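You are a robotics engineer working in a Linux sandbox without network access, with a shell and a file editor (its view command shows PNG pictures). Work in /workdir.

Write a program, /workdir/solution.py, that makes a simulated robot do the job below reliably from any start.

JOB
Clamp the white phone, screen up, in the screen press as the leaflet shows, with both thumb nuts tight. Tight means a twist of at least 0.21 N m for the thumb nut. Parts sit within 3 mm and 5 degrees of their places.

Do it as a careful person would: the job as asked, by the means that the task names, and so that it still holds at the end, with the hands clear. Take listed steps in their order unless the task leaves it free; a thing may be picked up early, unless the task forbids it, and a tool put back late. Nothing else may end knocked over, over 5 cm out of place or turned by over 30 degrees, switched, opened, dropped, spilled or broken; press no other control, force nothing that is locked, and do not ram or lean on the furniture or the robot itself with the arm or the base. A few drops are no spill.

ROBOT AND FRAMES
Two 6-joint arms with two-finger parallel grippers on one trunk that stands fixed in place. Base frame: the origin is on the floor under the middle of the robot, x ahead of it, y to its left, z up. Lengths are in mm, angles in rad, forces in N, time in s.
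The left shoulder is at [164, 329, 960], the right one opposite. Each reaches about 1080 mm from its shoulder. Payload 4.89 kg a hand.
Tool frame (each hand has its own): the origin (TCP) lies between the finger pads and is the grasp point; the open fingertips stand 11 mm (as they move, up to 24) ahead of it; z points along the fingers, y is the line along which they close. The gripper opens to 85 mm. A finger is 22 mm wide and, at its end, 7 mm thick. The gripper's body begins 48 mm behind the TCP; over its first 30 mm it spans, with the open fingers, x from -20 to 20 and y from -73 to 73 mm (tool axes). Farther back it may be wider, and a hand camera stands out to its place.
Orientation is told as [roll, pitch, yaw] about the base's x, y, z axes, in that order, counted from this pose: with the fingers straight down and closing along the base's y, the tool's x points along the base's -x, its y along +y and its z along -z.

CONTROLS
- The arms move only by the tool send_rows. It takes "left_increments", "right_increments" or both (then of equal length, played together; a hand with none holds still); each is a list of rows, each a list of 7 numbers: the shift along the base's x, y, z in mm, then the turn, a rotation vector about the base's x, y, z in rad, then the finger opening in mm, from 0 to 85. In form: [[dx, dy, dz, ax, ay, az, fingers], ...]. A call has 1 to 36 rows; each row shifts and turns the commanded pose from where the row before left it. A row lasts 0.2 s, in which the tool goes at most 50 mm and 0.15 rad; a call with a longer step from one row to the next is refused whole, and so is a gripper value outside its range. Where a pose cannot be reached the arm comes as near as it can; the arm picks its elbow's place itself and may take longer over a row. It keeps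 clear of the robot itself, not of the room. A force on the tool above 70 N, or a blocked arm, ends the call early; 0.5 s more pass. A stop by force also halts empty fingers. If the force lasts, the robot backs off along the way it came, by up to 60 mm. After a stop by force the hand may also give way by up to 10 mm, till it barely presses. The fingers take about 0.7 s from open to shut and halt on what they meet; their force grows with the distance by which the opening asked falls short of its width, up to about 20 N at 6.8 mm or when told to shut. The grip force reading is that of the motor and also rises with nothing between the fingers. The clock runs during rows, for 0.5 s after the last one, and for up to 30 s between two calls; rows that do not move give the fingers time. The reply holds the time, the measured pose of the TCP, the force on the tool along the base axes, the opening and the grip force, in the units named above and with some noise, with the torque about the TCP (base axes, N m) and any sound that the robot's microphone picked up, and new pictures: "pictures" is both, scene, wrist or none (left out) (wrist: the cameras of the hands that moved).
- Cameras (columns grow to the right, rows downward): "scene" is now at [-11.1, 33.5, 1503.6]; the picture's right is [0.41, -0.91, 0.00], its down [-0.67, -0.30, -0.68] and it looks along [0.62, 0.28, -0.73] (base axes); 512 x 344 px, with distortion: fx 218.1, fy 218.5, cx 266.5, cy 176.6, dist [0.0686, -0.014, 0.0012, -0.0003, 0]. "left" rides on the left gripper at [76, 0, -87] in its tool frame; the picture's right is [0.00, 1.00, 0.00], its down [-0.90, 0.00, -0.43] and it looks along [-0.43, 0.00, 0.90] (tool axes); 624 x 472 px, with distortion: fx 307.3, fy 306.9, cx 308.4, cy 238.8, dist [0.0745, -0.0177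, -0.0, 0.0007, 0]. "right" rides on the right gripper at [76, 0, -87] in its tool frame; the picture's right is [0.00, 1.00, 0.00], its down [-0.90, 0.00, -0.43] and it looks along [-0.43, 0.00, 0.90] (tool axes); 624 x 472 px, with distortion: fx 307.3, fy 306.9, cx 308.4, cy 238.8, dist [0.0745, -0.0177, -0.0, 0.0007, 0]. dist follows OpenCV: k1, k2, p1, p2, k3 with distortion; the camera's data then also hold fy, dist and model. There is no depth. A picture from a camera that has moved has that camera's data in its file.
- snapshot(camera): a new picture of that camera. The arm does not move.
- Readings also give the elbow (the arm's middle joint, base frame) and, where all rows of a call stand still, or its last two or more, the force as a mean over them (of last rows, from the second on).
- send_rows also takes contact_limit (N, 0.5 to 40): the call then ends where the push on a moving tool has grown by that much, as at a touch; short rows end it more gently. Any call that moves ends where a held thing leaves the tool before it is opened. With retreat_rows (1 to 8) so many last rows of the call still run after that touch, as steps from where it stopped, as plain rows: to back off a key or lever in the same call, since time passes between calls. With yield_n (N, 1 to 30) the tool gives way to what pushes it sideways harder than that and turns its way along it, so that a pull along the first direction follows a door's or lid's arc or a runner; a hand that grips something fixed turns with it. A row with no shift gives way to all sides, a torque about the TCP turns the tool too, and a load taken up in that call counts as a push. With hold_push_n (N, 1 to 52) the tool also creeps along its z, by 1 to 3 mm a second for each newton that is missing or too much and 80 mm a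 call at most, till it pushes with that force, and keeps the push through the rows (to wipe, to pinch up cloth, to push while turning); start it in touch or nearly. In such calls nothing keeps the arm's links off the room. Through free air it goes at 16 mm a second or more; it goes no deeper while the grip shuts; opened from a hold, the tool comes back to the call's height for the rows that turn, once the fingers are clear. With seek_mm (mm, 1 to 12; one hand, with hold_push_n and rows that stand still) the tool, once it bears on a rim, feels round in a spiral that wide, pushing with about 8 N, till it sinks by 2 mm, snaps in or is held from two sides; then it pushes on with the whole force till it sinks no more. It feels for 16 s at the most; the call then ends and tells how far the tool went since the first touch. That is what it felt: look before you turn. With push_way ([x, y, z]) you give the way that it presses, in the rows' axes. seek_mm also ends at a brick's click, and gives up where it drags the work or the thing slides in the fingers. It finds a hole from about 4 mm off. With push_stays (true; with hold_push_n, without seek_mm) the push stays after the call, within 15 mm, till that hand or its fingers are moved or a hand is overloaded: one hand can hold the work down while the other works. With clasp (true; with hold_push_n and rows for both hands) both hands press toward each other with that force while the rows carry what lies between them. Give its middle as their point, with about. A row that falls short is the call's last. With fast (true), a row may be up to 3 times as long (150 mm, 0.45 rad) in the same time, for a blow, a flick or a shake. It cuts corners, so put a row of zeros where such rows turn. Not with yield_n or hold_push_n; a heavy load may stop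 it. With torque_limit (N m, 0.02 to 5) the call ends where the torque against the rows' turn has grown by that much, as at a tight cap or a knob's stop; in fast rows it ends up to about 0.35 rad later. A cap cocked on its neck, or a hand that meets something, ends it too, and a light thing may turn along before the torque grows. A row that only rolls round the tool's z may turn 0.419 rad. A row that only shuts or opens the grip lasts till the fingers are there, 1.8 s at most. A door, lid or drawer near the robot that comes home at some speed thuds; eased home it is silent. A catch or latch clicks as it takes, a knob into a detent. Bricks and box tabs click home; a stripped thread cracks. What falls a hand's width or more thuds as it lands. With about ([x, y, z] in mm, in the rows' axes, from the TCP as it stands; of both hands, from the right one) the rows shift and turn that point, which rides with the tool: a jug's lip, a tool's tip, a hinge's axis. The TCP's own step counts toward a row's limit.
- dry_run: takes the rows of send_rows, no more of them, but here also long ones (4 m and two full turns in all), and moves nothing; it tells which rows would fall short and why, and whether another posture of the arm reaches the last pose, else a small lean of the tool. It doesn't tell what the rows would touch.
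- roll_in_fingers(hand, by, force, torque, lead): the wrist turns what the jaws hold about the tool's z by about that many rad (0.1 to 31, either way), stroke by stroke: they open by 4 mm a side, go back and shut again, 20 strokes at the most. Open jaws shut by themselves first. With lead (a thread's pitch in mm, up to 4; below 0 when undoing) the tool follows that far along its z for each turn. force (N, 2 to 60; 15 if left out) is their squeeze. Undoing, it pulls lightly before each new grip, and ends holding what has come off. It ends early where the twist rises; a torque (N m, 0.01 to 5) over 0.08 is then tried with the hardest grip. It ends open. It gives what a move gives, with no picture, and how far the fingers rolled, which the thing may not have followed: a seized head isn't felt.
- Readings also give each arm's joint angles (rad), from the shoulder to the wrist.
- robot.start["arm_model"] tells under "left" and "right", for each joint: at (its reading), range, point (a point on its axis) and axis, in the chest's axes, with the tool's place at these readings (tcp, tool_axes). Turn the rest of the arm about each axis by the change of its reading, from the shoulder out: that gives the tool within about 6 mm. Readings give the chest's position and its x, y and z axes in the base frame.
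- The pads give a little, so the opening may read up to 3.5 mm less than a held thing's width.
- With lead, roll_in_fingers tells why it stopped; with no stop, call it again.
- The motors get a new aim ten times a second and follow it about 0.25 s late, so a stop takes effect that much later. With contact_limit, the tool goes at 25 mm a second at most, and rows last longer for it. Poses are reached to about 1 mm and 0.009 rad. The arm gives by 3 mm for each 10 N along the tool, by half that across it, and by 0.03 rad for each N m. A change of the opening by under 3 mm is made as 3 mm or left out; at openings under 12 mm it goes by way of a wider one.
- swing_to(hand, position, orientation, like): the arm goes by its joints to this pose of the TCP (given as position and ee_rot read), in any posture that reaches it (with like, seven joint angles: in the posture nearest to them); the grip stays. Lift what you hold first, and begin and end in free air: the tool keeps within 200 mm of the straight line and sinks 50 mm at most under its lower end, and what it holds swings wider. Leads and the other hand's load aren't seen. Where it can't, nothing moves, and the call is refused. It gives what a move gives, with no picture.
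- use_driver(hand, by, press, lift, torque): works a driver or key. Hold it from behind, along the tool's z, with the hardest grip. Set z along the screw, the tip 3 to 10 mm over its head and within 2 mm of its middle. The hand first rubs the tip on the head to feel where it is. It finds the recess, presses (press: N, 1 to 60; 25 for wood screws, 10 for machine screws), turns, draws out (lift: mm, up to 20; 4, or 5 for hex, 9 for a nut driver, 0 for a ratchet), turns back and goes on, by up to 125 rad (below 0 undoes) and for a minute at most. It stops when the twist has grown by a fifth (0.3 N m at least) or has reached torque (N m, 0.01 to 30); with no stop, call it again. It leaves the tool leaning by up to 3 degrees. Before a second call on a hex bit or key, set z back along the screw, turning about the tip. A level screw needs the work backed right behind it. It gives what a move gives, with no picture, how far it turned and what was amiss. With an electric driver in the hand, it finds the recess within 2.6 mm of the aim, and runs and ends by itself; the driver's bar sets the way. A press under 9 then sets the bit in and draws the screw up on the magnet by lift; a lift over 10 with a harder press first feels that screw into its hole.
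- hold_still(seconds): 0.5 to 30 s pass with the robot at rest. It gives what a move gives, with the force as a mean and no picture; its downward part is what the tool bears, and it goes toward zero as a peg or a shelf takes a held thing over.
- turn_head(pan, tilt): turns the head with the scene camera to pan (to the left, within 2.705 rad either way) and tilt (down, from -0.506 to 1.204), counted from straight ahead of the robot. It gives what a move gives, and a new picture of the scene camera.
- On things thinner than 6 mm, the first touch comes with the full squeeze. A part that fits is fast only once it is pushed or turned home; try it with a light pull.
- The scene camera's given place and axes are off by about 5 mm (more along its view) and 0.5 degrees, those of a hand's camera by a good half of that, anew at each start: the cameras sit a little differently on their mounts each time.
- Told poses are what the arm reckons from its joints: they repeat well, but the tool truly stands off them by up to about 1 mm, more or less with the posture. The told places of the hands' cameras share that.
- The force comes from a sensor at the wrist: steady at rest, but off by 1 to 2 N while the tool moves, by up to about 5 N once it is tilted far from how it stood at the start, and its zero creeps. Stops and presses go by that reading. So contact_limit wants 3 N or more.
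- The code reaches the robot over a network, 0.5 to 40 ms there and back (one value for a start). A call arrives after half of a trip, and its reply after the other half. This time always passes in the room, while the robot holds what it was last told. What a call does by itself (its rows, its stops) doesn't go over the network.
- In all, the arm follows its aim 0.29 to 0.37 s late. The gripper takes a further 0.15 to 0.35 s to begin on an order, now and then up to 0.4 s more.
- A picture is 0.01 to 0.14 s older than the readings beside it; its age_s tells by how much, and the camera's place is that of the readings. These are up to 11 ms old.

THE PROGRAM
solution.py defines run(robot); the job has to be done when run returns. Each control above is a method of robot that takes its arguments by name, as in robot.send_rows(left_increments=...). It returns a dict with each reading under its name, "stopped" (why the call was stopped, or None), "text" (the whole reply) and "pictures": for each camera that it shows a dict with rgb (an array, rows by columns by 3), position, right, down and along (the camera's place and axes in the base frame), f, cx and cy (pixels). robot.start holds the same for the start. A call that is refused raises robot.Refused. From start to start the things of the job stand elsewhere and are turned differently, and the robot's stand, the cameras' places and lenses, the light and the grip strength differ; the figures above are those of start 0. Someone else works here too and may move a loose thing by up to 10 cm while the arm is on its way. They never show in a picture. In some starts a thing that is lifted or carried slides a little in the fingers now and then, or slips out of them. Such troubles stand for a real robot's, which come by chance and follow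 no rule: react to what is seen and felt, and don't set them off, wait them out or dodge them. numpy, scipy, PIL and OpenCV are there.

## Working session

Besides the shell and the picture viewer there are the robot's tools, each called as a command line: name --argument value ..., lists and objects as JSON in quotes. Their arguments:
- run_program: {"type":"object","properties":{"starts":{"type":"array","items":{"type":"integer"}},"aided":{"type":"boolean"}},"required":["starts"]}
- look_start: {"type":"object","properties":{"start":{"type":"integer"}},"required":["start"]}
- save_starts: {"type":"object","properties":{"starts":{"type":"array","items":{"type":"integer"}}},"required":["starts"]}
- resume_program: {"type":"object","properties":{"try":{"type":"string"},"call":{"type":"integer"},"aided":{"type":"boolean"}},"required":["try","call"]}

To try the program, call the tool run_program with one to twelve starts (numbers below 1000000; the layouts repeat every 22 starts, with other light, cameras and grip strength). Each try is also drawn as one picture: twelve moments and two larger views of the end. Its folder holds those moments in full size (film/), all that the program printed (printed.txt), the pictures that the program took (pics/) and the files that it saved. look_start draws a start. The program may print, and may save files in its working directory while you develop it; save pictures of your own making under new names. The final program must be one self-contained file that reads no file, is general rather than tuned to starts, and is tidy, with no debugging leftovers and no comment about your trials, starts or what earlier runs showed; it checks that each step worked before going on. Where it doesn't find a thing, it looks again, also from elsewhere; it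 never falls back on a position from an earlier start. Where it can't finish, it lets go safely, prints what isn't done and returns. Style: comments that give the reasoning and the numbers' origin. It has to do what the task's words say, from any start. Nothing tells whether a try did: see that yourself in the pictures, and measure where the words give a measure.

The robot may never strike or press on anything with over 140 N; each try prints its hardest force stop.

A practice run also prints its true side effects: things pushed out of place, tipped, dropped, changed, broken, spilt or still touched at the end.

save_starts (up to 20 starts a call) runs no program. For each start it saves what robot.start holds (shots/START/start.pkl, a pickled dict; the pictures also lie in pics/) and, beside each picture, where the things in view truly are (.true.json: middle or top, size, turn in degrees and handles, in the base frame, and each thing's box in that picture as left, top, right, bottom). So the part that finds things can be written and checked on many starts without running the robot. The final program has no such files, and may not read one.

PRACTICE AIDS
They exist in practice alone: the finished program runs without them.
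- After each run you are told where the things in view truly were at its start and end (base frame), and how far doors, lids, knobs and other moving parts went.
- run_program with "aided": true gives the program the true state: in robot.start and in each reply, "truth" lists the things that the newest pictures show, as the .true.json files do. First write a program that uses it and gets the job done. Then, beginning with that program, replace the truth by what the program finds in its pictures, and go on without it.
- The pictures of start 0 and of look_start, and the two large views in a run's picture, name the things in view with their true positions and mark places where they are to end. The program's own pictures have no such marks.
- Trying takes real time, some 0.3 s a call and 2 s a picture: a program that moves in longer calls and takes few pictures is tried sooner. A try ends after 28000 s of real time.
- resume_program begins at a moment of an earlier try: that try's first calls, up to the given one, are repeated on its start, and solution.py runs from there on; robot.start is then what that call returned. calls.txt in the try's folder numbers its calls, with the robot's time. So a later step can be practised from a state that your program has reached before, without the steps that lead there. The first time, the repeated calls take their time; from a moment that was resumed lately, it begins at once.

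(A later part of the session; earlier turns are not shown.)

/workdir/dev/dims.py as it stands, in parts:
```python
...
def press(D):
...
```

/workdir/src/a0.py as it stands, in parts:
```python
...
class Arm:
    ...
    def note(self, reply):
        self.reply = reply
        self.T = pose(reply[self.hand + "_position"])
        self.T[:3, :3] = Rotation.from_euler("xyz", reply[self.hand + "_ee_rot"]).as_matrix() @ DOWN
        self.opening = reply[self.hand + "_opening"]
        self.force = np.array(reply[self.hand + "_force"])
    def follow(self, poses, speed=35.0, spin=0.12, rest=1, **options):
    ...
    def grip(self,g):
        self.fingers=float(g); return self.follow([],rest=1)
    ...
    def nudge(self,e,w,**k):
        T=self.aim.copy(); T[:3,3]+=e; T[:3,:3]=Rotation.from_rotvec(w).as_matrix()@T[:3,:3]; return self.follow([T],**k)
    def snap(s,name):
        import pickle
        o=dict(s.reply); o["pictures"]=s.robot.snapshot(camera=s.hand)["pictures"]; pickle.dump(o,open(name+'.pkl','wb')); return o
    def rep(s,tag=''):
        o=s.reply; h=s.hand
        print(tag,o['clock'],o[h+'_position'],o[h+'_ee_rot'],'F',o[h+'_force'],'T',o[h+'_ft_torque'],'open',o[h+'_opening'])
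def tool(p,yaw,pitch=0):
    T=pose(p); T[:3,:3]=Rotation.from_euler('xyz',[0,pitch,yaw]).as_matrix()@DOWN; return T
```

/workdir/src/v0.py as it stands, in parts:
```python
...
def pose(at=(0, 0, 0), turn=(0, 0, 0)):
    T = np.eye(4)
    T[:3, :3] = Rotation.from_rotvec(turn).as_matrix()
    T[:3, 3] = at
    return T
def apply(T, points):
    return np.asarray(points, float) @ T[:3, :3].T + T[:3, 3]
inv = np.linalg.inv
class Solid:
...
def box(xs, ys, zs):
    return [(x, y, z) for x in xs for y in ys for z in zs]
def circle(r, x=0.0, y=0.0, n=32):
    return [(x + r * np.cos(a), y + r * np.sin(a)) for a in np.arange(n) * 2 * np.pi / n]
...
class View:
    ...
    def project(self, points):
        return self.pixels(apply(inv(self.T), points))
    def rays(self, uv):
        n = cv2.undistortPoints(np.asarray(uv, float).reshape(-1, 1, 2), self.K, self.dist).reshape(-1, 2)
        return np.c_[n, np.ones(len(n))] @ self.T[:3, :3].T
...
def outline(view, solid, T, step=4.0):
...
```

```bash
cd /workdir; d=$(ls -d runs/* | tail -1); echo $d; cut -c1-260 $d/printed.txt | head -16
```

```text
runs/009_start10
  0.2 0.2 0.1 / -1 4 4 |  0.1 0.0 0.2 / -1 1 2 |  0.1 0.0 0.1 / -1 1 2 |  0.1 0.0 0.1 / 7 -3 2 |  0.0 0.0 0.2 / -5 -5 2 |  0.1 0.0 0.2 / 0 3 -6 |  0.1 0.0 0.1 / -1 1 2 |  0.1 0.0 0.1 / -1 1 2 |
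  0.1 0.0 -0.3 / -1 -2 3 |  0.1 0.2 -0.2 / -1 -3 3 |  0.1 0.2 -0.1 / -1 -3 3 |  0.0 -0.6 0.2 / 2 5 4 |  0.6 0.6 0.5 / -2 -3 -9 |  -0.7 0.1 -0.6 / 1 5 0 |  0.1 -0.5 0.3 / -2 -4 0 |  0.1 -0.5 0.4 / -2 -4 0 |
  -0.2 0.1 -0.2 / -1 5 3 |  -0.2 0.0 -0.2 / -3 4 2 |  -0.2 0.0 -0.3 / -3 4 2 |  -0.3 0.0 -0.2 / 2 -7 2 |  -0.3 0.0 -0.3 / 2 -7 2 |  0.2 0.7 0.5 / -3 4 2 |  -0.1 -0.2 -0.6 / -3 4 2 |  -0.3 -0.2 0.7 / 5 1 -7 |
  -0.6 1.4 0.0 / -4 -5 8 |  -0.6 1.3 -0.2 / -4 -5 8 |  -0.2 -0.1 -0.3 / 1 3 -1 |  -0.2 -0.1 -0.3 / 1 3 -1 |  -0.2 -0.1 -0.3 / 1 3 -1 |  -0.2 0.0 -0.1 / -3 -5 -1 |  -0.2 0.0 0.0 / -3 -5 -1 |  -0.2 0.0 -0.1 / 1 3 -1 |
  -1.2 0.0 -0.4 / 4 2 3 |  -1.3 0.0 -0.4 / 2 2 3 |  0.1 0.6 -0.4 / 2 2 3 |  -0.5 -0.2 -0.3 / -2 -7 3 |  -0.4 -0.3 -0.4 / 2 2 -6 |  0.1 0.5 0.6 / 2 2 3 |  -0.5 -0.4 -0.3 / -2 -5 3 |  1.0 0.1 -0.4 / 2 2 -5 |
  -1.1 0.5 -0.9 / 4 -2 7 |  -1.1 0.6 -0.8 / 4 -2 7 |  0.0 -0.2 0.1 / 3 -2 -3 |  0.1 -0.2 0.1 / -5 4 -2 |  0.0 -0.2 0.0 / 3 -2 -2 |
shut 152.5 [677.6, -139.8, 765.2] [0.002, 0.003, 1.567] F [-0.5, -0.1, 0.3] T [0.17, -0.03, 0.04] open 24.0
  -0.8 -0.2 -0.4 / 4 -3 5 |  -0.8 0.0 -0.5 / 4 -3 5 |  -0.2 -0.3 -0.1 / -5 2 -4 |  0.1 0.4 -0.5 / 3 -1 -4 |  -0.3 -0.6 0.3 / 3 -4 5 |
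placing 163.5 [868.1, -214.7, 839.8] [0.004, 0.003, 1.567] F [-0.3, -0.4, -0.9] T [0.04, -0.04, 0.03] open 24.0
placing 164.7 [868.2, -214.7, 836.1] [0.004, 0.003, 1.567] F [0.0, -0.2, -0.9] T [-0.01, 0.02, 0.03] open 24.0
placing 165.9 [868.5, -214.7, 831.7] [0.002, 0.003, 1.567] F [0.0, -0.2, -1.0] T [0.02, 0.01, 0.03] open 24.0
placing 167.2 [868.2, -214.7, 828.1] [0.002, 0.003, 1.567] F [0.2, -0.1, -0.9] T [0.01, 0.02, 0.04] open 24.0
placing 168.4 [868.4, -214.5, 824.1] [0.004, 0.003, 1.567] F [0.2, -0.6, -0.7] T [0.07, 0.01, 0.02] open 24.0
placing 169.6 [868.1, -214.8, 820.1] [0.004, 0.003, 1.567] F [-0.1, -0.3, -0.9] T [0.03, 0.01, 0.02] open 24.0
placing 170.8 [868.3, -214.8, 818.6] [0.002, 0.003, 1.567] F [-0.4, -0.3, 3.4] T [0.02, 0.05, 0.03] open 24.0
  -0.7 -0.3 -1.0 / -4 0 5 |  -0.7 -0.3 -1.0 / -4 0 5 |  0.4 -0.6 0.0 / 5 -5 -3 |
```

```bash
cd /workdir; tail -3 runs/009_start10/calls.txt; cat src/v0.py src/a0.py > solution.py; cat >> solution.py <<'E'
np.set_printoptions(suppress=True,linewidth=250)
def run(robot):
    a=Arm(robot,'right')
    def roll(**kw):
        o=robot.roll_in_fingers(hand='right',lead=1.25,**kw); a.note(o); a.aim=a.T.copy(); a.fingers=a.opening
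        print(kw,[l for l in o['text'].split('\n') if not l.startswith(('left','chest','head','right_j','right_el','right_f','right_m'))])
        tr()
    def tr(): print('   ',[(t['centre'][2],t['yaw'],t['tilt']) for t in robot.snapshot(camera='right')['truth'] if 'nut' in t['name'] or 'bar' in t['name']])
    a.nudge([0,0,40],[0,0,0])
    a.follow([tool([860,-215,880],-1.3)])
    for kw in ({},{'contact_limit':20}):
        L=[]
        for d in [1]*14+[-1]*10:
            a.nudge(np.array([.2,.2,.2])*d,np.array([.0015,.0015,.0015])*d,rest=0,**kw); L.append([*a.T[:3,3]-[860,-215,880],*(np.array(a.reply['right_ee_rot'])-[0,0,-1.3])*1000])
        for r in np.array(L).T: print(*[f'{x:.1f}'.replace('.0','') for x in r])
    S=([867.6,-125.1],[867.85,-305.1])
    def over(s):
        a.follow([tool([*s,870],0)]); a.follow([tool([*s,833.6 if first else 830],0)],speed=8)
    first=True
    over(S[0]); roll(by=31); first=False
    roll(by=6,torque=0.12)
    a.nudge([0,0,40],[0,0,0]); over(S[1])
    a.grip(0); a.rep('grip')
    for i in range(16):
        a.nudge([0,0,0],[0,0,-0.1],rest=2); print(a.reply['right_ee_rot'][2],a.reply['right_ft_torque'][2],end='; ')
        if abs(a.reply['right_ft_torque'][2])>0.3: break
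    a.grip(44); tr()
    a.nudge([0,0,40],[0,0,0]); over(S[0]); roll(by=6,torque=0.3); a.snap('end')
E
```

```text
171 319.0 s snapshot
172 383.9 s roll_in_fingers
173 384.0 s snapshot
```

resume_program --try "009_start10" --call 172 --aided true

```text
start 10: the program ran to its end; ended at 336 s after 84 calls; force stops 0; side effects: none; picture: runs/010_start10/film.png
truly, at the start (base frame, mm): green pad middle [882.0, -21.0, 744.0], turned -29.0 degrees; white phone middle [753.0, -9.0, 745.0], turned -92.0 degrees; red pad middle [821.0, -446.0, 744.0], turned -87.0 degrees; pressure plate middle [715.0, -312.0, 748.0], turned -173.0 degrees; bridge bar middle [678.0, -140.0, 745.0], turned 90.0 degrees; thumb nut middle [752.0, -158.0, 747.0], turned 54.0 degrees; thumb nut middle [627.0, -176.0, 747.0], turned 81.0 degrees; leaflet middle [1033.0, -331.0, 873.0], turned -103.0 degrees
truly, at the end (base frame, mm): green pad middle [868.0, -215.0, 756.0], turned -91.0 degrees; white phone middle [869.0, -215.0, 765.0], turned -90.0 degrees; red pad middle [867.0, -216.0, 773.0], turned -90.0 degrees; pressure plate middle [867.0, -214.0, 785.0], turned -90.0 degrees; bridge bar middle [868.0, -215.0, 798.0], turned 90.0 degrees; thumb nut middle [773.0, -191.0, 747.0], turned -39.0 degrees; thumb nut middle [627.0, -176.0, 747.0], turned 81.0 degrees; leaflet middle [1033.0, -331.0, 873.0], turned -103.0 degrees; cleaning tray middle [800.0, 185.0, 754.0], turned -90.0 degrees; lab stool middle [894.0, 17.0, 280.0], turned 20.0 degrees
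0.6 0.7 1.2 1.2 1.2 1.8 1.7 1.6 1.6 1.9 2 2.1 2.6 2.6 2.6 2.1 2.1 2.1 2.1 1.5 1.5 1.4 1.4 1.2
0.1 0.2 0.8 0.8 0.7 2 1.9 1.7 1.8 2.7 2.6 2.4 3.6 3.6 3.6 2.5 2.6 2.7 2.6 1.5 1.5 1.5 1.5 0.5
-0.4 -0.4 0.8 0.8 0.8 0.7 0.5 1.6 1.4 1.8 1.8 1.7 2.6 2.5 2.6 1.7 1.7 1.8 1.7 1.7 0.7 0.4 0.7 0.8
-3 -3 -3 -3 -3 -3 -3 -11 -11 -11 -11 -18 -18 -18 -18 -18 -18 -10 -10 -10 -10 -3 -3 -3
-5 -5 7 7 7 7 7 12 12 12 12 19 19 19 19 19 19 14 12 12 12 7 7 7
0 0 9 9 9 9 9 17 17 17 17 17 17 17 17 17 17 17 17 17 17 9 9 9
1.2 1.4 1.4 1.7 1.7 2.2 2.5 2.5 2.8 2.8 2.7 3.4 3.4 3.4 3.4 3.4 2.7 2.7 2.7 2.7 2.4 2.4 2.4 2.4
0.6 1.6 1.5 1.4 1.4 2.5 2.4 2.3 3.3 3.3 3.1 3.8 3.8 3.8 3.8 3.8 3 3.1 3.2 3.1 2.1 2.3 2.2 2.2
0.9 0.9 0.8 1.4 1.2 1.1 2.2 2.2 2.3 2.3 2.4 3.2 3.2 3.3 3.2 3.2 2.3 2.4 2.4 2.4 1.7 1.9 1.8 1.8
-3 -3 -3 -10 -10 -10 -10 -17 -17 -17 -11 -18 -18 -18 -18 -18 -18 -16 -16 -16 -16 -11 -10 -10
7 7 7 12 12 12 12 19 19 19 24 31 31 31 31 31 31 19 19 19 19 14 12 12
9 9 9 17 17 17 17 17 17 17 26 26 26 26 26 26 26 26 26 17 17 17 17 17
{'by': 31} ['clock: 272.3', 'right_position: [867.0, -125.2, 836.6]', 'right_ee_rot: [-0.003, 0.0, 0.002]', 'right_opening: 0.0', 'fingers rolled: 0.0', 'strokes: 0', 'stopped: the jaws are shut, and hold nothing']
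    [(798.0, 90.0, 0), (747.0, -39.0, 0), (747.0, 81.0, 0)]
{'by': 6, 'torque': 0.12} ['clock: 274.4', 'right_position: [867.0, -125.2, 836.6]', 'right_ee_rot: [-0.003, 0.0, 0.002]', 'right_opening: 0.0', 'fingers rolled: 0.0', 'strokes: 0', 'stopped: the jaws are shut, and hold nothing']
    [(798.0, 90.0, 0), (747.0, -39.0, 0), (747.0, 81.0, 0)]
grip 280.4 [867.5, -305.3, 836.9] [0.0, -0.004, 0.002] F [-3.7, -1.0, 13.4] T [0.05, 0.13, 0.05] open 0.0
-0.098 0.04; -0.197 0.03; -0.3 0.02; -0.394 0.04; -0.499 0.03; -0.599 0.02; -0.7 0.04; -0.799 0.06; -0.9 0.05; -0.998 0.03; -1.103 0.03; -1.201 0.04; -1.295 0.04; -1.4 0.02; -1.496 0.04; -1.6 0.03;     [(798.0, 90.0, 0), (747.0, -39.0, 0), (747.0, 81.0, 0)]
{'by': 6, 'torque': 0.3} ['clock: 335.8', 'right_position: [868.0, -125.3, 829.9]', 'right_ee_rot: [0.003, 0.0, -0.03]', 'right_opening: 14.5', 'fingers rolled: 2.601', 'strokes: 4', 'stopped: it turns too hard, or the strokes slip, at about 0.20 N m']
    [(798.0, 90.0, 0), (747.0, -39.0, 0), (747.0, 81.0, 0)]
```

```bash
cd /workdir; d=$(ls -d runs/* | tail -1); echo $d; cut -c1-260 $d/printed.txt | head -8
```

```text
runs/010_start10
0.6 0.7 1.2 1.2 1.2 1.8 1.7 1.6 1.6 1.9 2 2.1 2.6 2.6 2.6 2.1 2.1 2.1 2.1 1.5 1.5 1.4 1.4 1.2
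0.1 0.2 0.8 0.8 0.7 2 1.9 1.7 1.8 2.7 2.6 2.4 3.6 3.6 3.6 2.5 2.6 2.7 2.6 1.5 1.5 1.5 1.5 0.5
-0.4 -0.4 0.8 0.8 0.8 0.7 0.5 1.6 1.4 1.8 1.8 1.7 2.6 2.5 2.6 1.7 1.7 1.8 1.7 1.7 0.7 0.4 0.7 0.8
-3 -3 -3 -3 -3 -3 -3 -11 -11 -11 -11 -18 -18 -18 -18 -18 -18 -10 -10 -10 -10 -3 -3 -3
-5 -5 7 7 7 7 7 12 12 12 12 19 19 19 19 19 19 14 12 12 12 7 7 7
0 0 9 9 9 9 9 17 17 17 17 17 17 17 17 17 17 17 17 17 17 9 9 9
1.2 1.4 1.4 1.7 1.7 2.2 2.5 2.5 2.8 2.8 2.7 3.4 3.4 3.4 3.4 3.4 2.7 2.7 2.7 2.7 2.4 2.4 2.4 2.4
0.6 1.6 1.5 1.4 1.4 2.5 2.4 2.3 3.3 3.3 3.1 3.8 3.8 3.8 3.8 3.8 3 3.1 3.2 3.1 2.1 2.3 2.2 2.2
```

```bash
cd /workdir; cat > dev/misc.py <<'E'
import sys; sys.path[:0]=['dev','src']
from v0 import *
import pickle
np.set_printoptions(precision=2,suppress=True,linewidth=200)
x,D,TT=pickle.load(open('dev/dims.pkl','rb')); E=pose(x[:3],x[3:6])
def L(f):
    o=pickle.load(open(f,'rb')); v=View(o['pictures']['right']); v.T=v.told@E; return v,o
def tri(obs):
    A=np.zeros((3,3)); b=np.zeros(3)
    for v,(u,w) in obs:
        r=v.rays([[623-u,471-w]])[0]; r/=np.linalg.norm(r); M=np.eye(3)-np.outer(r,r); A+=M; b+=M@v.T[:3,3]
    return np.linalg.solve(A,b)
a=tri([(L('runs/004_start10/leaf.pkl')[0],(125,182)),(L('runs/004_start10/leaf0.pkl')[0],(153,168)),(L('runs/004_start10/leaf3.pkl')[0],(152,37))][:2])
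b=tri([(L('runs/004_start10/leaf.pkl')[0],(503,180)),(L('runs/004_start10/leaf2.pkl')[0],(1725-1248,168))])
c=tri([(L('runs/005_start10/leaf0.pkl')[0],(1223-624,911-472)),(L('runs/004_start10/top.pkl')[0],(1128-624,188))])
d=tri([(L('runs/005_start10/leaf1.pkl')[0],(1334-1248,888-472)),(L('runs/004_start10/top.pkl')[0],(795-624,190))])
print(a,b,c,d,np.linalg.norm(c-d),np.linalg.norm((b-c)[:2]),np.linalg.norm((a-d)[:2]))
tip=lambda g:np.interp(g,(0,24,45,60,72,85),[24.3,24,21.9,19.2,16.1,11.1])
def hand(g):
    t=tip(g); h=g/2
    S=[box((-20,20),(-40,40),(-78,-48))]
    for s in(-1,1):
        S.append(box((-11,11),(s*h,s*(h+7)),(t,))+box((-11,11),(s*h,s*(h+14)),(t-20,t-40)))
        S.append(box((-14,14),(s*(h+6),s*(h+31)),(t-38,t-60))+box((-20,20),(s*10,s*73),(-60,-78)))
    return S
out=[]
for n in ('hover2','nhover0','look0'):
    v,o=L(f'runs/007_start10/{n}.pkl'); T=pose(o['right_position']); T[:3,:3]=Rotation.from_euler('xyz',o['right_ee_rot']).as_matrix()@np.diag([-1.,1,-1])
    im=(255*(v.rgb[:,:,::-1]/255)**.6).astype(np.uint8).copy()
    for c in hand(o['right_opening']):
        r=outline(v,Solid('h',c),T,2)
        for u,w in r[1]: cv2.circle(im,(int(u),int(w)),1,(0,0,255),-1)
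    out.append(im[::-1,::-1][:400,40:-40])
cv2.imwrite('view/a.png',np.hstack(out))
st=pickle.load(open('shots/8/start.pkl','rb')); st2=pickle.load(open('shots/4/start.pkl','rb'));out=[]
for st,h in((st,'right'),(st2,'left'),(st2,'right')):
    v=View(st['pictures']['scene']); T=pose(st[h+'_position']); T[:3,:3]=np.diag([-1.,1,-1])
    u,w=v.project(apply(T,[[30,0,-70]]))[0].astype(int); im=cv2.resize((255*(v.rgb[w-50:w+50,u-50:u+50,::-1]/255)**.5).astype(np.uint8),None,fx=4,fy=4,interpolation=cv2.INTER_CUBIC)
    C=View(st['pictures'][h]).told
    for p in v.project(apply(C,box((-21,21),(-21,21),(-23,0)))): cv2.circle(im,(int((p[0]-u+50.5)*4),int((p[1]-w+50.5)*4)),2,(0,0,255),-1)
    out.append(im)
im=np.hstack(out); a=cv2.imread('view/a.png'); cv2.imwrite('view/a.png',np.vstack([a,np.pad(im,((0,0),(0,a.shape[1]-im.shape[1]),(0,0)))]))
E
python3 dev/misc.py
```

```text
[1133.68 -135.63 1005.28] [1054.23 -562.44 1005.09] [ 891.81 -513.59  746.62] [ 987.62 -103.24  743.25] 421.40211299783925 169.6061703335271 149.61020823231536
```

View /workdir/view/a.png

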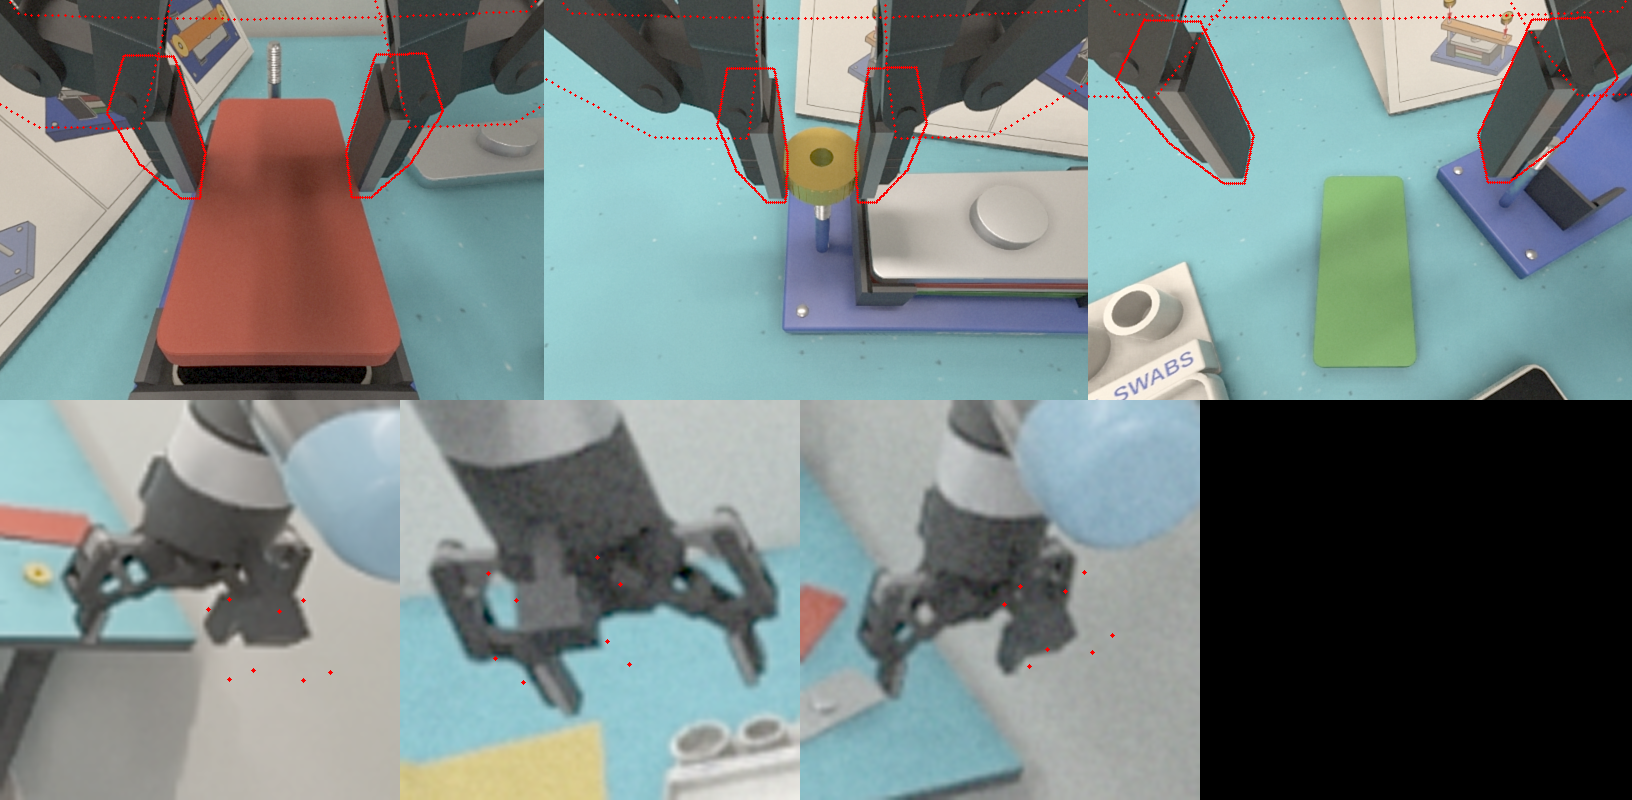

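```bash
cd /workdir; mkdir -p old; mv src/v0.py src/a0.py old/; cat > src/1_shapes.py <<'E'
"""Clamp the phone in the screen press.

The leaflet's order is: green pad, phone (screen up), red pad, pressure plate (boss up),
bridge bar over both studs, two thumb nuts. One arm does it all. Every thing is found by
its colour and then measured by fitting its known outline to the hand camera's pictures.
Lengths are in mm, angles in rad, and a pose is a 4 x 4 matrix.
"""
import itertools

import cv2
import numpy as np
from numpy.linalg import inv, norm
from scipy.ndimage import gaussian_filter1d, maximum_filter1d
from scipy.spatial import ConvexHull
from scipy.spatial.transform import Rotation

# ---------------------------------------------------------------------------- geometry

UP = np.array([0.0, 0.0, 1.0])
DEGREE = np.pi / 180
FINGERS_DOWN = np.diag([-1.0, 1.0, -1.0, 1.0])  # the tool at roll = pitch = yaw = 0


def pose(at=(0, 0, 0), turn=(0, 0, 0)):
    T = np.eye(4)
    T[:3, :3] = cv2.Rodrigues(np.array(turn, float))[0]
    T[:3, 3] = at
    return T


def apply(T, points):
    return np.asarray(points, float) @ T[:3, :3].T + T[:3, 3]


def moved(T, shift=(0, 0, 0), turn=(0, 0, 0)):
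    """T shifted, and turned about its own origin, both along the base's axes."""
    return pose(T[:3, 3] + shift, turn) @ pose(-T[:3, 3]) @ T


def turn_between(A, B):
    return Rotation.from_matrix(B[:3, :3] @ A[:3, :3].T).as_rotvec()


def tilt(T):
    return np.arccos(np.clip(T[2, 2], -1, 1))


def heading(T):
    return np.arctan2(T[1, 0], T[0, 0])


def ramp(x, low, high):
    """0 at low, 1 at high, straight between them."""
    return np.clip((x - low) / (high - low), 0, 1)


# ------------------------------------------------------------------------------ shapes

class Solid:
    """A convex body. Its stuff says what it looks like; a traced one is used to measure."""

    def __init__(self, stuff, corners, traced=True):
        self.stuff, self.traced = stuff, traced
        self.corners = np.array(corners, float)
        self.planes = np.unique(ConvexHull(self.corners).equations.round(6), axis=0)

    def entry(self, eyes, rays):
        """How far each ray runs before it enters the body; infinite where it misses."""
        outside = eyes @ self.planes[:, :3].T + self.planes[:, 3]
        rate = rays @ self.planes[:, :3].T + 1e-12
        run = -outside / rate
        near = np.where(rate < 0, run, 0).max(-1)
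        far = np.where(rate > 0, run, np.inf).min(-1)
        return np.where(near < far, near, np.inf)


def box(xs, ys, zs):
    return list(itertools.product(xs, ys, zs))


def prism(plan, low, high):
    return [(x, y, z) for x, y in plan for z in (low, high)]


def face(plan, z):
    return prism(plan, z - 0.04, z)


def circle(radius, x=0.0, count=32):
    angles = np.arange(count) * 2 * np.pi / count
    return [(x + radius * np.cos(a), radius * np.sin(a)) for a in angles]


def rounded(half_length, half_width, radius):
    return [(i * (half_length - radius + radius * np.cos(a)),
             j * (half_width - radius + radius * np.sin(a)))
            for i in (-1, 1) for j in (-1, 1) for a in np.linspace(0, np.pi / 2, 5)]


class Shape:
    """A rigid thing, with its origin in the middle of its underside and x along it.

    The first solid is the face that it is searched by. grip is the range of heights over
    which its sides can be held.
    """

    def __init__(self, solids, grip=None):
        self.solids, self.grip = solids, grip
        self.stuff = solids[0].stuff
        self.face = solids[0].corners.max(0)
        self.corners = np.concatenate([s.corners for s in solids])
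        self.length, self.width, _ = np.ptp(self.corners, axis=0)
        self.height = self.corners[:, 2].max()
        self.round = self.length < 1.1 * self.width


# The sizes of the kit were triangulated from close pictures of the hand camera.
BASE_TOP, GUIDE_TOP, STUD_TOP = 12.0, 41.0, 74.0  # over the bench
STUD_X = 90.0  # each stud, from the middle of the press
THREAD_LEAD = 1.25  # M8


def press_shape():
    """Blue base, two black U-guides with chamfered lips (0.7 mm of play a side), studs."""
    solids = [Solid("blue", box((-111.7, 111.7), (-47.7, 47.7), (1.6, 11.2))
                    + box((-111.1, 111.1), (-47.1, 47.1), (1.0, 11.8)))]
    wall, lip = (BASE_TOP, GUIDE_TOP - 3), (GUIDE_TOP,)
    for i in (-1, 1):
        solids.append(Solid("black", box((66.7 * i, 71.6 * i), (-35.35, 35.35), wall)
                            + box((69.0 * i, 71.6 * i), (-35.35, 35.35), lip)))
        for j in (-1, 1):
            solids.append(Solid("black", box((46.1 * i, 66.7 * i), (30.45 * j, 35.35 * j), wall)
                                + box((46.1 * i, 66.7 * i), (32.8 * j, 35.35 * j), lip)))
        solids.append(Solid("steel", prism(circle(4.5, STUD_X * i, 12), BASE_TOP, STUD_TOP),
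                            traced=False))
    return Shape(solids)


def pad_shape(colour):
    return Shape([Solid(colour, prism(rounded(65.9, 29.7, 6), 0.4, 7.9))], grip=(0, 8))


def faced_shape(stuff, plan, grip, *more):
    """A metal part: its sides mirror what is around it, so only the top face is traced."""
    low, top = grip
    return Shape([Solid(stuff, face(plan, top)),
                  Solid("side", prism(plan, low, top - 0.05), traced=False), *more], grip)


def hand_shape(opening):
    """What the hand camera sees of the gripper: palm, fingers and their links."""
    end, half = fingertip(opening), opening / 2
    bodies = [box((-22, 22), (-40, 40), (-78, -47))]
    for j in (-1, 1):
        bodies.append(box((-11.5, 11.5), (j * (half - 0.3), j * (half + 8)), (end + 0.5,))
                      + box((-11.5, 11.5), (j * (half - 0.3), j * (half + 15)),
                            (end - 20, end - 40)))
        bodies.append(box((-15, 15), (j * (half + 4), j * (half + 31)), (end - 38, end - 60))
                      + box((-20, 20), (j * 6, j * 73), (-60, -78)))
    return Shape([Solid("hand", corners, traced=False) for corners in bodies])


def fingertip(opening):
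    """How far the fingertips stand ahead of the TCP; from touching a table at each opening."""
    return float(np.interp(opening, (0, 24, 45, 60, 72, 85), (24.3, 24, 21.9, 19.2, 16.1, 11.1)))


PRESS = press_shape()
PHONE = Shape([Solid("black", face(rounded(64.1, 27.8, 4.9), 9.5)),  # the screen
               Solid("side", prism(rounded(66, 29.7, 7), 0, 9.4), traced=False)], grip=(0, 9))
PLATE = faced_shape("grey", rounded(65.75, 29.6, 5.7), (0, 7.7),
                    Solid("steel", prism(circle(16, count=16), 7.7, 16), traced=False))
BAR = faced_shape("orange", rounded(105.85, 11.9, 0.1), (0, 9.9),
                  *[Solid("hole", face(circle(4.75, STUD_X * i), 9.95)) for i in (-1, 1)])
NUT = faced_shape("yellow", circle(14.7), (5, 14.95),  # a knurled disc on a narrow collar
                  Solid("hole", face(circle(4.15), 15)),
                  Solid("side", prism(circle(8, count=12), 0, 5), traced=False))
# An A3 sheet that leans back by 30 degrees; the origin is the middle of its lower edge.
LEAFLET = Shape([Solid("paper", box((-213, 213), (-3, 195), (0,))
                       + box((-213, 213), (-3,), (8,))
                       + box((-213, 213), (146, 156), (268,)), traced=False)])

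# Leaflet steps 2 to 6: each part lies on the one before. The nuts of step 7 lie on the bar.
STACK = {"green pad": pad_shape("green"), "phone": PHONE, "red pad": pad_shape("red"),
         "pressure plate": PLATE, "bridge bar": BAR}
NUTS = ("first thumb nut", "second thumb nut")
PARTS = {**STACK, **{name: NUT for name in NUTS}}
SEAT_HEIGHT = dict(zip(PARTS, (BASE_TOP, 20.0, 29.3, 37.3, 53.3, 63.3, 63.3)))

E
cat > src/2_vision.py <<'E'

# ------------------------------------------------------------------------------ vision

# Hue ranges in degrees, wide enough for the cameras' colour casts.
HUES = {"red": (-15, 17), "orange": (19, 37), "yellow": (37, 66), "green": (82, 140),
        "table": (165, 204), "blue": (210, 268)}


class View:
    """One picture with its camera. told is the camera's pose as the robot gives it."""

    def __init__(self, picture):
        self.rgb = picture["rgb"].astype(np.float32)
        self.lens = np.array([[picture["f"], 0, picture["cx"]],
                              [0, picture.get("fy", picture["f"]), picture["cy"]], [0, 0, 1]])
        self.dist = np.array(picture.get("dist", np.zeros(5)), float)
        axes = np.array([picture["right"], picture["down"], picture["along"]]).T
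        self.told = pose(picture["position"], Rotation.from_matrix(axes).as_rotvec())
        self.T = self.told
        self.hand = []  # (shape, pose) of the gripper, where it is in the picture
        self.maps = {}

    def pixels(self, points):
        """Pixels of points in the camera's frame; the clips keep far ones from folding back."""
        x, y = np.clip(points[:, :2] / np.maximum(points[:, 2:], 1e-3), -3, 3).T
        k1, k2, p1, p2, k3 = self.dist
        r2 = np.minimum(x * x + y * y, 3.5)
        swell = 1 + r2 * (k1 + r2 * (k2 + r2 * k3))
        u = x * swell + 2 * p1 * x * y + p2 * (r2 + 2 * x * x)
        v = y * swell + 2 * p2 * x * y + p1 * (r2 + 2 * y * y)
        return np.stack([u, v], 1) * self.lens.diagonal()[:2] + self.lens[:2, 2]

    def project(self, T, points):
        return self.pixels(apply(inv(self.T) @ T, points))

    def rays(self, uv):
        flat = cv2.undistortPoints(np.asarray(uv, float).reshape(-1, 1, 2), self.lens, self.dist)
        return np.c_[flat.reshape(-1, 2), np.ones(len(flat))] @ self.T[:3, :3].T

    def on_plane(self, uv, frame, z):
        """Where pixels lie on the plane at height z of a frame, in that frame."""
        eye, rays = apply(inv(frame), self.T[:3, 3]), self.rays(uv) @ frame[:3, :3]
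        return (eye + rays * (z - eye[2]) / np.minimum(rays[:, 2:], -0.05))[:, :2]

    def grid(self, frame, xs, ys, z):
        """Pixels of a level grid in a frame, with rows along ys and columns along xs."""
        x, y = np.meshgrid(xs, ys)
        uv = self.project(frame, np.c_[x.ravel(), y.ravel(), np.full(x.size, z)])
        return uv.reshape(*x.shape, 2)

    def inside(self, uv, margin=0):
        size = np.array(self.rgb.shape[1::-1])
        return ((uv >= margin) & (uv <= size - 1 - margin)).all(-1)

    def likeness(self, stuff):
        """How much each pixel looks like that stuff, from 0 to 1."""
        if stuff not in self.maps:
            smooth = cv2.GaussianBlur(self.rgb, (0, 0), 0.7)
            hue, saturation, value = cv2.split(cv2.cvtColor(smooth, cv2.COLOR_RGB2HSV))
            chroma = saturation * value
            if stuff in HUES:
                low, high = HUES[stuff]
                beyond = np.abs((hue - (low + high) / 2 + 180) % 360 - 180) - (high - low) / 2
                like = ramp(beyond, 3, -3) * ramp(saturation, 0.18, 0.32) * ramp(chroma, 10, 24)
            elif stuff == "black":
                like = ramp(value, 110, 70) * ramp(chroma, 36, 20)
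            else:
                like = ramp(value, 55, 85) * ramp(saturation, 0.32, 0.2)
            self.maps[stuff] = like.astype(np.float32)
        return self.maps[stuff]

    def uncovered(self, things, grow=3):
        """1 at the pixels that show neither the gripper nor one of these things, else 0."""
        mask = np.ones(self.rgb.shape[:2], np.uint8)
        for shape, T in things + self.hand:
            for solid in shape.solids:
                rim = outline(self, solid, T, step=12)
                if rim:
                    cv2.fillPoly(mask, [np.round(rim[1]).astype(np.int32)], 0)
        return cv2.erode(mask, np.ones((2 * grow + 1,) * 2, np.uint8)).astype(np.float32)


def sample(image, uv, border=cv2.BORDER_CONSTANT):
    uv = uv.astype(np.float32)
    return cv2.remap(image, uv[..., 0], uv[..., 1], cv2.INTER_LINEAR, borderMode=border)


def outline(view, solid, T, step=4):
    """A solid's silhouette, every few pixels: own points, pixels, outward normals, depths."""
    to_camera = inv(view.T) @ T
    seen = apply(to_camera, solid.corners)
    ahead = seen[:, 2] > 5
    if ahead.sum() < 3:
        return None
    corners, seen = solid.corners[ahead], seen[ahead]
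    flat = seen[:, :2] / seen[:, 2:] * view.lens[0, 0]
    a = cv2.convexHull(flat.astype(np.float32), returnPoints=False).ravel()
    b = np.roll(a, -1)
    length = norm(flat[b] - flat[a], axis=1) + 1e-9
    ends = np.cumsum(length)
    count = int(np.clip(ends[-1] / step, 32, 500))
    along = (np.arange(count) + 0.5) * ends[-1] / count
    side = np.searchsorted(ends, along)
    a, b, share = a[side], b[side], 1 - (ends[side] - along) / length[side]
    share = share * seen[a, 2] / (share * seen[a, 2] + (1 - share) * seen[b, 2])  # perspective
    run = corners[b] - corners[a]
    points = corners[a] + run * share[:, None]
    here = apply(to_camera, points)
    uv = view.pixels(here)
    du, dv = (view.pixels(apply(to_camera, points + 1e-3 * run)) - uv).T
    return points, uv, np.stack([dv, -du], 1) / (np.hypot(du, dv)[:, None] + 1e-12), here[:, 2]


def first_hit(view, uv, things):
    """Depth and stuff of the nearest known solid at each pixel."""
    rays, depth, stuff = view.rays(uv), np.full(len(uv), np.inf), np.full(len(uv), "", "U8")
    for shape, T in things:
        eye, own_rays = apply(inv(T), view.T[:3, 3]), rays @ T[:3, :3]
        passing = norm(np.cross(own_rays, eye), axis=1) / norm(own_rays, axis=1)
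        near = np.flatnonzero(passing < norm(shape.corners, axis=1).max())
        for solid in shape.solids:
            run = solid.entry(eye, own_rays[near])
            nearer = run < depth[near]
            depth[near[nearer]], stuff[near[nearer]] = run[nearer], solid.stuff
    return depth, stuff


class Edges:
    """The picture's edges within reach pixels of where a shape's outline should be.

    A long reach goes by likeness alone, which is hard to mislead; a short one goes by the
    colours on both sides of the outline, which is good to a tenth of a pixel.
    """

    def __init__(self, view, shape, T, things, reach):
        self.view, self.count, self.share = view, 0, 0.0
        coarse = reach > 4
        rims = [(outline(view, s, T), s.stuff) for s in shape.solids
                if s.traced and not (coarse and s.stuff == "hole")]
        rims = [(*rim, np.full(len(rim[0]), stuff, "U8")) for rim, stuff in rims if rim]
        if not rims:
            return
        points, uv, normal, depth, stuff = (np.concatenate(column) for column in zip(*rims))
        # Keep what is in sight, with the same stuff within and a different one beyond.
        keep, everything = view.inside(uv, 5), things + view.hand + [(shape, T)]
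        behind, hit = first_hit(view, uv - 2 * normal, everything)
        keep &= (hit == stuff) & (behind > depth - 15)
        for gap in (1, 4):
            behind, hit = first_hit(view, uv + gap * normal, everything)
            keep &= (hit != stuff) & (behind > depth - 10) & (hit != "steel") & (hit != "hand")
        self.count, self.share = keep.sum(), keep.mean()
        if not self.count:
            return
        self.points, uv, self.normal, stuff = points[keep], uv[keep], normal[keep], stuff[keep]
        steps = np.arange(-reach - 4, reach + 4.1, 0.5)
        lines = uv[:, None] + steps[:, None] * self.normal[:, None]
        slope = self.by_likeness(lines, stuff) if coarse else self.by_colour(lines, stuff, steps)
        favour = (np.abs(steps) <= reach) * np.exp(-0.5 * (steps / reach) ** 2)
        best = np.argmax(slope * favour, axis=1).clip(1, len(steps) - 2)
        before, peak, after = (slope[np.arange(self.count), best + k] for k in (-1, 0, 1))
        self.weight = ramp(peak, 0.3, 1) * (peak >= before) * (peak >= after)
        offset = steps[best] + 0.25 * (after - before) / np.maximum(2 * peak - before - after, 1e-9)
        self.found = uv + np.where(self.weight > 0, offset, 0)[:, None] * self.normal

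    def by_likeness(self, lines, stuff):
        profile = np.zeros(lines.shape[:2])
        for kind in set(stuff):
            profile[stuff == kind] = sample(self.view.likeness(kind), lines[stuff == kind],
                                            cv2.BORDER_REPLICATE)
        return -gaussian_filter1d(profile, 4, order=1, mode="nearest") / 0.06  # 1: a clear step

    def by_colour(self, lines, stuff, steps):
        colours = sample(self.view.rgb, lines, cv2.BORDER_REPLICATE)
        inner = colours[:, np.abs(steps + 2.75) < 1].mean(1)
        change = colours[:, np.abs(steps - 2.75) < 1].mean(1) - inner
        # Shade on a coloured thing scales its colour, so that kind of change counts little.
        own = inner / (norm(inner, axis=1, keepdims=True) + 1e-6)
        shade = own * (change * own).sum(1, keepdims=True)
        change -= 0.9 * np.isin(stuff, ("red", "green", "blue"))[:, None] * shade
        change /= norm(change, axis=1, keepdims=True) + 1e-6
        profile = (colours * change[:, None]).sum(2)
        return gaussian_filter1d(profile, 1.8, order=1, mode="nearest") / 3  # 1: 20 grey levels

    def misfit(self, T):
        return ((self.view.project(T, self.points) - self.found) * self.normal).sum(1)


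def solve(misfit, weight, start, spread, reach):
    """Robust least squares; each unknown is expected within its spread of zero.

    Points along one edge err together, so each counts as if good to 1.5 pixels only.
    """
    x, scale = start / spread, max(0.4, reach / 4)
    for _ in range(5):
        error = misfit(x * spread)
        rates = np.array([misfit((x + 1e-3 * unit) * spread) - error
                          for unit in np.eye(len(x))]) / 1e-3
        pull = rates * weight / (1 + (error / scale) ** 2) / 1.5 ** 2
        x = x - np.linalg.solve(pull @ rates.T + np.eye(len(x)), pull @ error + x)
    return x * spread


# How far a pose may be from its guess: along and about the thing's own x, y and z.
LYING = np.array([20, 20, 0.4, 0.003, 0.003, 0.3])
ANYHOW = np.array([20, 20, 10, 0.2, 0.2, 0.3])
FIXED = np.array([0.4, 0.4, 0.3, 0.0015, 0.0015, 0.0015])
HELD = np.array([10, 1, 3, 0.02, 0.15, 0.02])
FAR, NEAR = (14, 10, 6, 3, 2), (6, 3, 2)  # the reach, in pixels, of each round of a fit


class Fit:
    """A shape's pose, fitted to its edges in some views.

    share is how much of the outline was in sight, match how much of that was met.
    """

    def __init__(self, views, shape, guess, things, spread, reaches=NEAR):
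        self.T, self.share, self.match = guess, 0.0, 0.0
        spread = spread * (1, 1, 1, 1, 1, 1e-6 if shape.round else 1)
        x = np.zeros(6)
        for reach in reaches:
            edges = [e for e in (Edges(v, shape, self.T, things, reach) for v in views) if e.count]
            if not edges:
                return

            def misfit(x):
                T = guess @ pose(x[:3], x[3:])
                return np.concatenate([e.misfit(T) for e in edges])

            weight = np.concatenate([e.weight for e in edges])
            x = solve(misfit, weight, x, spread, reach)
            self.T = guess @ pose(x[:3], x[3:])
        self.share = max(e.share for e in edges)
        self.match = np.mean((weight > 0.2) * ramp(np.abs(misfit(x)), 1.4, 0.6))

    @property
    def good(self):
        return self.share > 0.3 and self.match > 0.6


def best_match(evidence, xs, ys, template, reach, angles):
    """Slide and turn a template over a map: the best (score, x, y, angle)."""
    cell = xs[1] - xs[0]
    span = cell * np.arange(-np.ceil(reach / cell), np.ceil(reach / cell) + 1)
    x, y = np.meshgrid(span, span)
    best = (-np.inf, 0, 0, 0)
    for angle in angles:
        cos, sin = np.cos(angle), np.sin(angle)
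        within, around = template(x * cos + y * sin, y * cos - x * sin)
        kernel = (within / within.sum() - around / around.sum()).astype(np.float32) / 2
        score = cv2.filter2D(evidence, -1, kernel, borderType=cv2.BORDER_CONSTANT)
        row, column = np.unravel_index(np.argmax(score), score.shape)
        best = max(best, (score[row, column], xs[column], ys[row], angle))
    return best


def spot(view, shape, frame, things, heights=(0,)):
    """Rough poses at which a shape may lie level at these heights of a frame, best first."""
    free = view.uncovered(things)
    like = view.likeness(shape.stuff)
    blobs = cv2.morphologyEx((like * free > 0.5).astype(np.uint8), cv2.MORPH_CLOSE,
                             np.ones((5, 5), np.uint8))
    half_length, half_width, top = shape.face
    reach = np.hypot(half_length, half_width) + 10

    def template(x, y):
        beyond = (np.hypot(x, y) - half_length if shape.round
                  else np.maximum(np.abs(x) - half_length, np.abs(y) - half_width))
        return (beyond < 0) & (beyond > -10), (beyond > 1) & (beyond < 9)

    found, signed = [], (2 * like - 1) * free
    for contour in cv2.findContours(blobs, cv2.RETR_EXTERNAL, cv2.CHAIN_APPROX_SIMPLE)[0]:
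        for height in heights:
            plan = view.on_plane(contour, frame, height + top).astype(np.float32)
            size = cv2.contourArea(plan) / (4 * half_length * half_width)
            if not 0.2 < size < 4 or np.ptp(plan, axis=0).max() > 5 * reach:
                continue
            xs, ys = (np.arange(low - 20, high + 20, 2.0)
                      for low, high in zip(plan.min(0), plan.max(0)))
            evidence = sample(signed, view.grid(frame, xs, ys, height + top))
            score, x, y, angle = best_match(evidence, xs, ys, template, reach,
                                            [0] if shape.round else np.arange(0, np.pi, 0.07))
            if score > 0.4:
                found.append((score, frame @ pose((x, y, height), angle * UP)))
    return [T for _, T in sorted(found, key=lambda entry: -entry[0])]

E
cat > dev/t1.py <<'E'
import pickle,time
exec(open('src/1_shapes.py').read()+open('src/2_vision.py').read())
np.set_printoptions(precision=2,suppress=True,linewidth=200)
x,D,TT=pickle.load(open('dev/dims.pkl','rb')); E=pose(x[:3],x[3:6]); B=pose([867.72,-215.13,740],[0,0,np.radians(-89.92)])
def L(f):
    o=pickle.load(open(f,'rb')); v=View(o['pictures']['right']); v.T=v.told@E
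    T=pose(o['right_position']); T[:3,:3]=Rotation.from_euler('xyz',o['right_ee_rot']).as_matrix(); T=T@FINGERS_DOWN
    v.hand=[(hand_shape(o['right_opening']),T)]; v.tool=T; return v
def s(T): return f'{T[:3,3]} {np.degrees(Rotation.from_matrix(T[:3,:3]).as_euler("xyz"))}'
for run in ('007','006'):
  for k,(n,sh) in enumerate(STACK.items()):
    if (run,k) in (('007',4),('006',2)): continue
    d=f'runs/{run}_start10/'; v=L(d+f'look{k}.pkl'); t=time.time(); c=spot(v,sh,B,[(PRESS,B)]); t1=time.time()
    f=Fit([v],sh,c[0],[(PRESS,B)],LYING,FAR); g=Fit([v],sh,f.T,[(PRESS,B)],ANYHOW)
    print(n,len(c),f'{t1-t:.2f} {time.time()-t1:.2f}',s(f.T),f'{f.share:.2f} {f.match:.2f}','free',s(g.T),f'{g.match:.2f}')
    G=inv(L(d+f'shut{k}.pkl').tool)@f.T
    for w in ('shut','hover'):
        v=L(d+f'{w}{k}.pkl'); h=Fit([v],sh,v.tool@G,[],HELD,FAR); print('   ',w,s(inv(G)@inv(v.tool)@h.T),f'{h.share:.2f} {h.match:.2f}',end='')
    p=Fit([v],PRESS,B,[(sh,h.T)],FIXED,(3,2)); print('\n    press',s(inv(B)@p.T),f'{p.share:.2f} {p.match:.2f}','rel',s(inv(p.T)@h.T))
for run,k,c in (('007',0,[751.8,-157.9]),('009',0,[751.8,-157.9]),('009',1,[627,-176.7])):
    d=f'runs/{run}_start10/'; G=inv(L(d+f'nshut{k}.pkl').tool)@pose([*c,740])
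    for w in ('nshut','nhover','non'):
        v=L(d+f'{w}{k}.pkl'); h=Fit([v],NUT,v.tool@G,[],HELD,FAR); print('   ',w,s(inv(G)@inv(v.tool)@h.T),f'{h.share:.2f} {h.match:.2f}',s(inv(B)@h.T))
E
python3 dev/t1.py
```

```text
green pad 1 0.05 0.04 [881.13 -20.92 740.25] [ -0.    -0.02 -28.82] 1.00 0.91 free [881.09 -20.88 740.73] [  0.12   0.2  -28.84] 0.97
    shut [ 0.6  -0.52 -2.26] [-0.14 -1.73 -0.45] 0.84 0.69    hover [ 0.73 -0.15 -2.47] [ 0.13 -1.86 -0.21] 0.84 0.63
    press [-0.11  0.26 -0.02] [ 0.   -0.02  0.01] 0.36 0.96 rel [ 1.38 -0.66 45.29] [ 0.13 -1.58  0.09]
phone 2 0.08 0.03 [753.13  -8.8  740.04] [  0.     0.01 -91.67] 1.00 0.86 free [753.15  -8.73 740.37] [  0.11   0.31 -91.69] 0.88
    shut [-0.25 -0.17  0.66] [ 0.01  0.17 -0.13] 0.94 0.94    hover [ 0.23 -0.04 -4.6 ] [ 0.06  0.14 -0.33] 0.94 0.92
    press [0.03 0.1  0.01] [-0.   -0.01  0.  ] 0.33 0.95 rel [-0.52  0.73 42.83] [ 0.23  0.16 -0.08]
red pad 1 0.04 0.03 [ 820.27 -446.44  740.13] [ -0.    -0.   -87.06] 1.00 0.94 free [ 820.25 -446.38  740.33] [ -0.05   0.08 -87.07] 0.97
    shut [ 1.08 -0.62 -2.01] [ 0.26 -1.15  0.04] 0.86 0.72    hover [ 1.38 -1.03 -1.96] [ 0.52 -1.2   0.26] 0.86 0.71
    press [ 0.04 -0.28 -0.03] [-0.01  0.04 -0.  ] 0.28 0.79 rel [ 1.3  -0.94 45.69] [ 0.7  -1.13  0.37]
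pressure plate 1 0.08 0.03 [ 714.42 -311.52  739.71] [0.   0.01 7.52] 1.00 0.81 free [ 714.65 -311.5   738.52] [ 0.05 -0.76  7.49] 0.92
    shut [0.15 0.04 0.02] [-0.1  -0.47 -0.18] 0.85 0.65    hover [0.48 0.83 0.15] [ 0.12 -0.55 -0.33] 0.84 0.61
    press [-0.27 -0.02  0.08] [-0.   -0.01 -0.01] 0.36 0.83 rel [-0.62 -0.66 46.89] [  -0.17   -0.55 -179.98]
green pad 1 0.05 0.03 [881.39 -20.76 740.16] [  0.    -0.01 -28.84] 1.00 0.93 free [881.35 -20.75 740.5 ] [ -0.18   0.14 -28.82] 0.99
    shut [ 0.15 -0.04 -1.99] [-0.01 -1.79 -0.  ] 0.83 0.62    hover [ 0.47 -0.54 -2.16] [-0.09 -1.92 -0.34] 0.83 0.59
    press [-0.14  0.06 -0.05] [-0.   -0.02  0.01] 0.36 0.95 rel [ 0.68 -0.48 45.36] [-0.14 -2.03 -0.06]
phone 2 0.08 0.03 [752.81  -8.86 740.17] [  0.    -0.01 -91.65] 1.00 0.86 free [752.85  -8.76 740.69] [  0.18   0.29 -91.68] 0.88
    shut [-0.2   0.07  0.64] [-0.04  0.21 -0.09] 0.94 0.95    hover [-0.65 -0.06  0.86] [-0.1   0.2  -0.01] 0.94 0.94
    press [-0.15 -0.02  0.08] [-0.   -0.01  0.  ] 0.33 0.95 rel [-0.34 -0.51 48.65] [ 0.02 -0.15  0.26]
pressure plate 1 0.08 0.03 [ 714.71 -311.55  739.81] [ 0.   -0.01  7.54] 1.00 0.79 free [ 714.88 -311.57  738.84] [ 0.06 -0.74  7.58] 0.86
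    shut [-0.62  0.22 -0.13] [-0.04 -0.46 -0.13] 0.85 0.75    hover [0.07 0.79 0.37] [ 0.03 -0.47 -0.34] 0.84 0.62
    press [-0.3  -0.03 -0.02] [ 0.   -0.01 -0.02] 0.36 0.83 rel [-0.11 -0.48 46.91] [  -0.25   -0.31 -179.73]
bridge bar 1 0.06 0.04 [ 677.98 -139.94  740.08] [  0.    -0.01 -90.31] 1.00 0.93 free [ 677.99 -139.96  740.24] [  0.1    0.07 -90.31] 0.93
    shut [ 0.14 -1.09  0.15] [ 0.18 -0.36  0.34] 0.51 0.89    hover [-0.69 -1.    0.14] [ 0.2  -0.28  0.26] 0.50 0.83
    press [-0.04 -0.02  0.03] [ 0.   -0.01  0.  ] 0.38 0.84 rel [-0.93 -0.67 78.9 ] [ 0.09 -0.28 -0.03]
    nshut [-0.18  0.11  0.44] [0.05 0.75 0.  ] 0.77 0.77 [ -57.5  -116.02    0.44] [ 0.05  0.75 89.92]
    nhover [0.2  0.05 0.67] [-0.04  0.88 -0.  ] 0.77 0.72 [-90.68   0.21  79.37] [-0.04  0.88 89.92]
    non [-1.26  0.66  0.81] [-0.2   0.76 -0.  ] 0.75 0.74 [-90.19  -0.18  70.91] [-0.2   0.59 89.92]
    nshut [-0.3   0.77  0.42] [-0.08  0.38 -0.  ] 0.78 0.83 [ -58.16 -116.14    0.42] [-0.08  0.38 89.92]
    nhover [-0.9   0.52  0.76] [-0.06  0.89 -0.  ] 0.77 0.85 [-89.96  -0.12  79.46] [ 0.4   0.49 89.47]
    non [0.35 0.68 0.47] [-0.32  0.55 -0.  ] 0.78 0.74 [-90.21   0.59  70.48] [ 0.14  0.27 89.46]
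    nshut [-0.5   0.39  0.56] [-0.03  0.47 -0.  ] 0.78 0.75 [ -39.15 -241.17    0.56] [-0.03  0.47 89.92]
    nhover [-0.72  0.06  0.57] [0.09 0.61 0.  ] 0.77 0.74 [90.29  0.11 80.16] [-0.08  0.44 89.92]
    non [-0.85  0.24  0.53] [0.   0.46 0.  ] 0.78 0.83 [89.8  -0.22 70.72] [-0.17  0.29 89.92]
```

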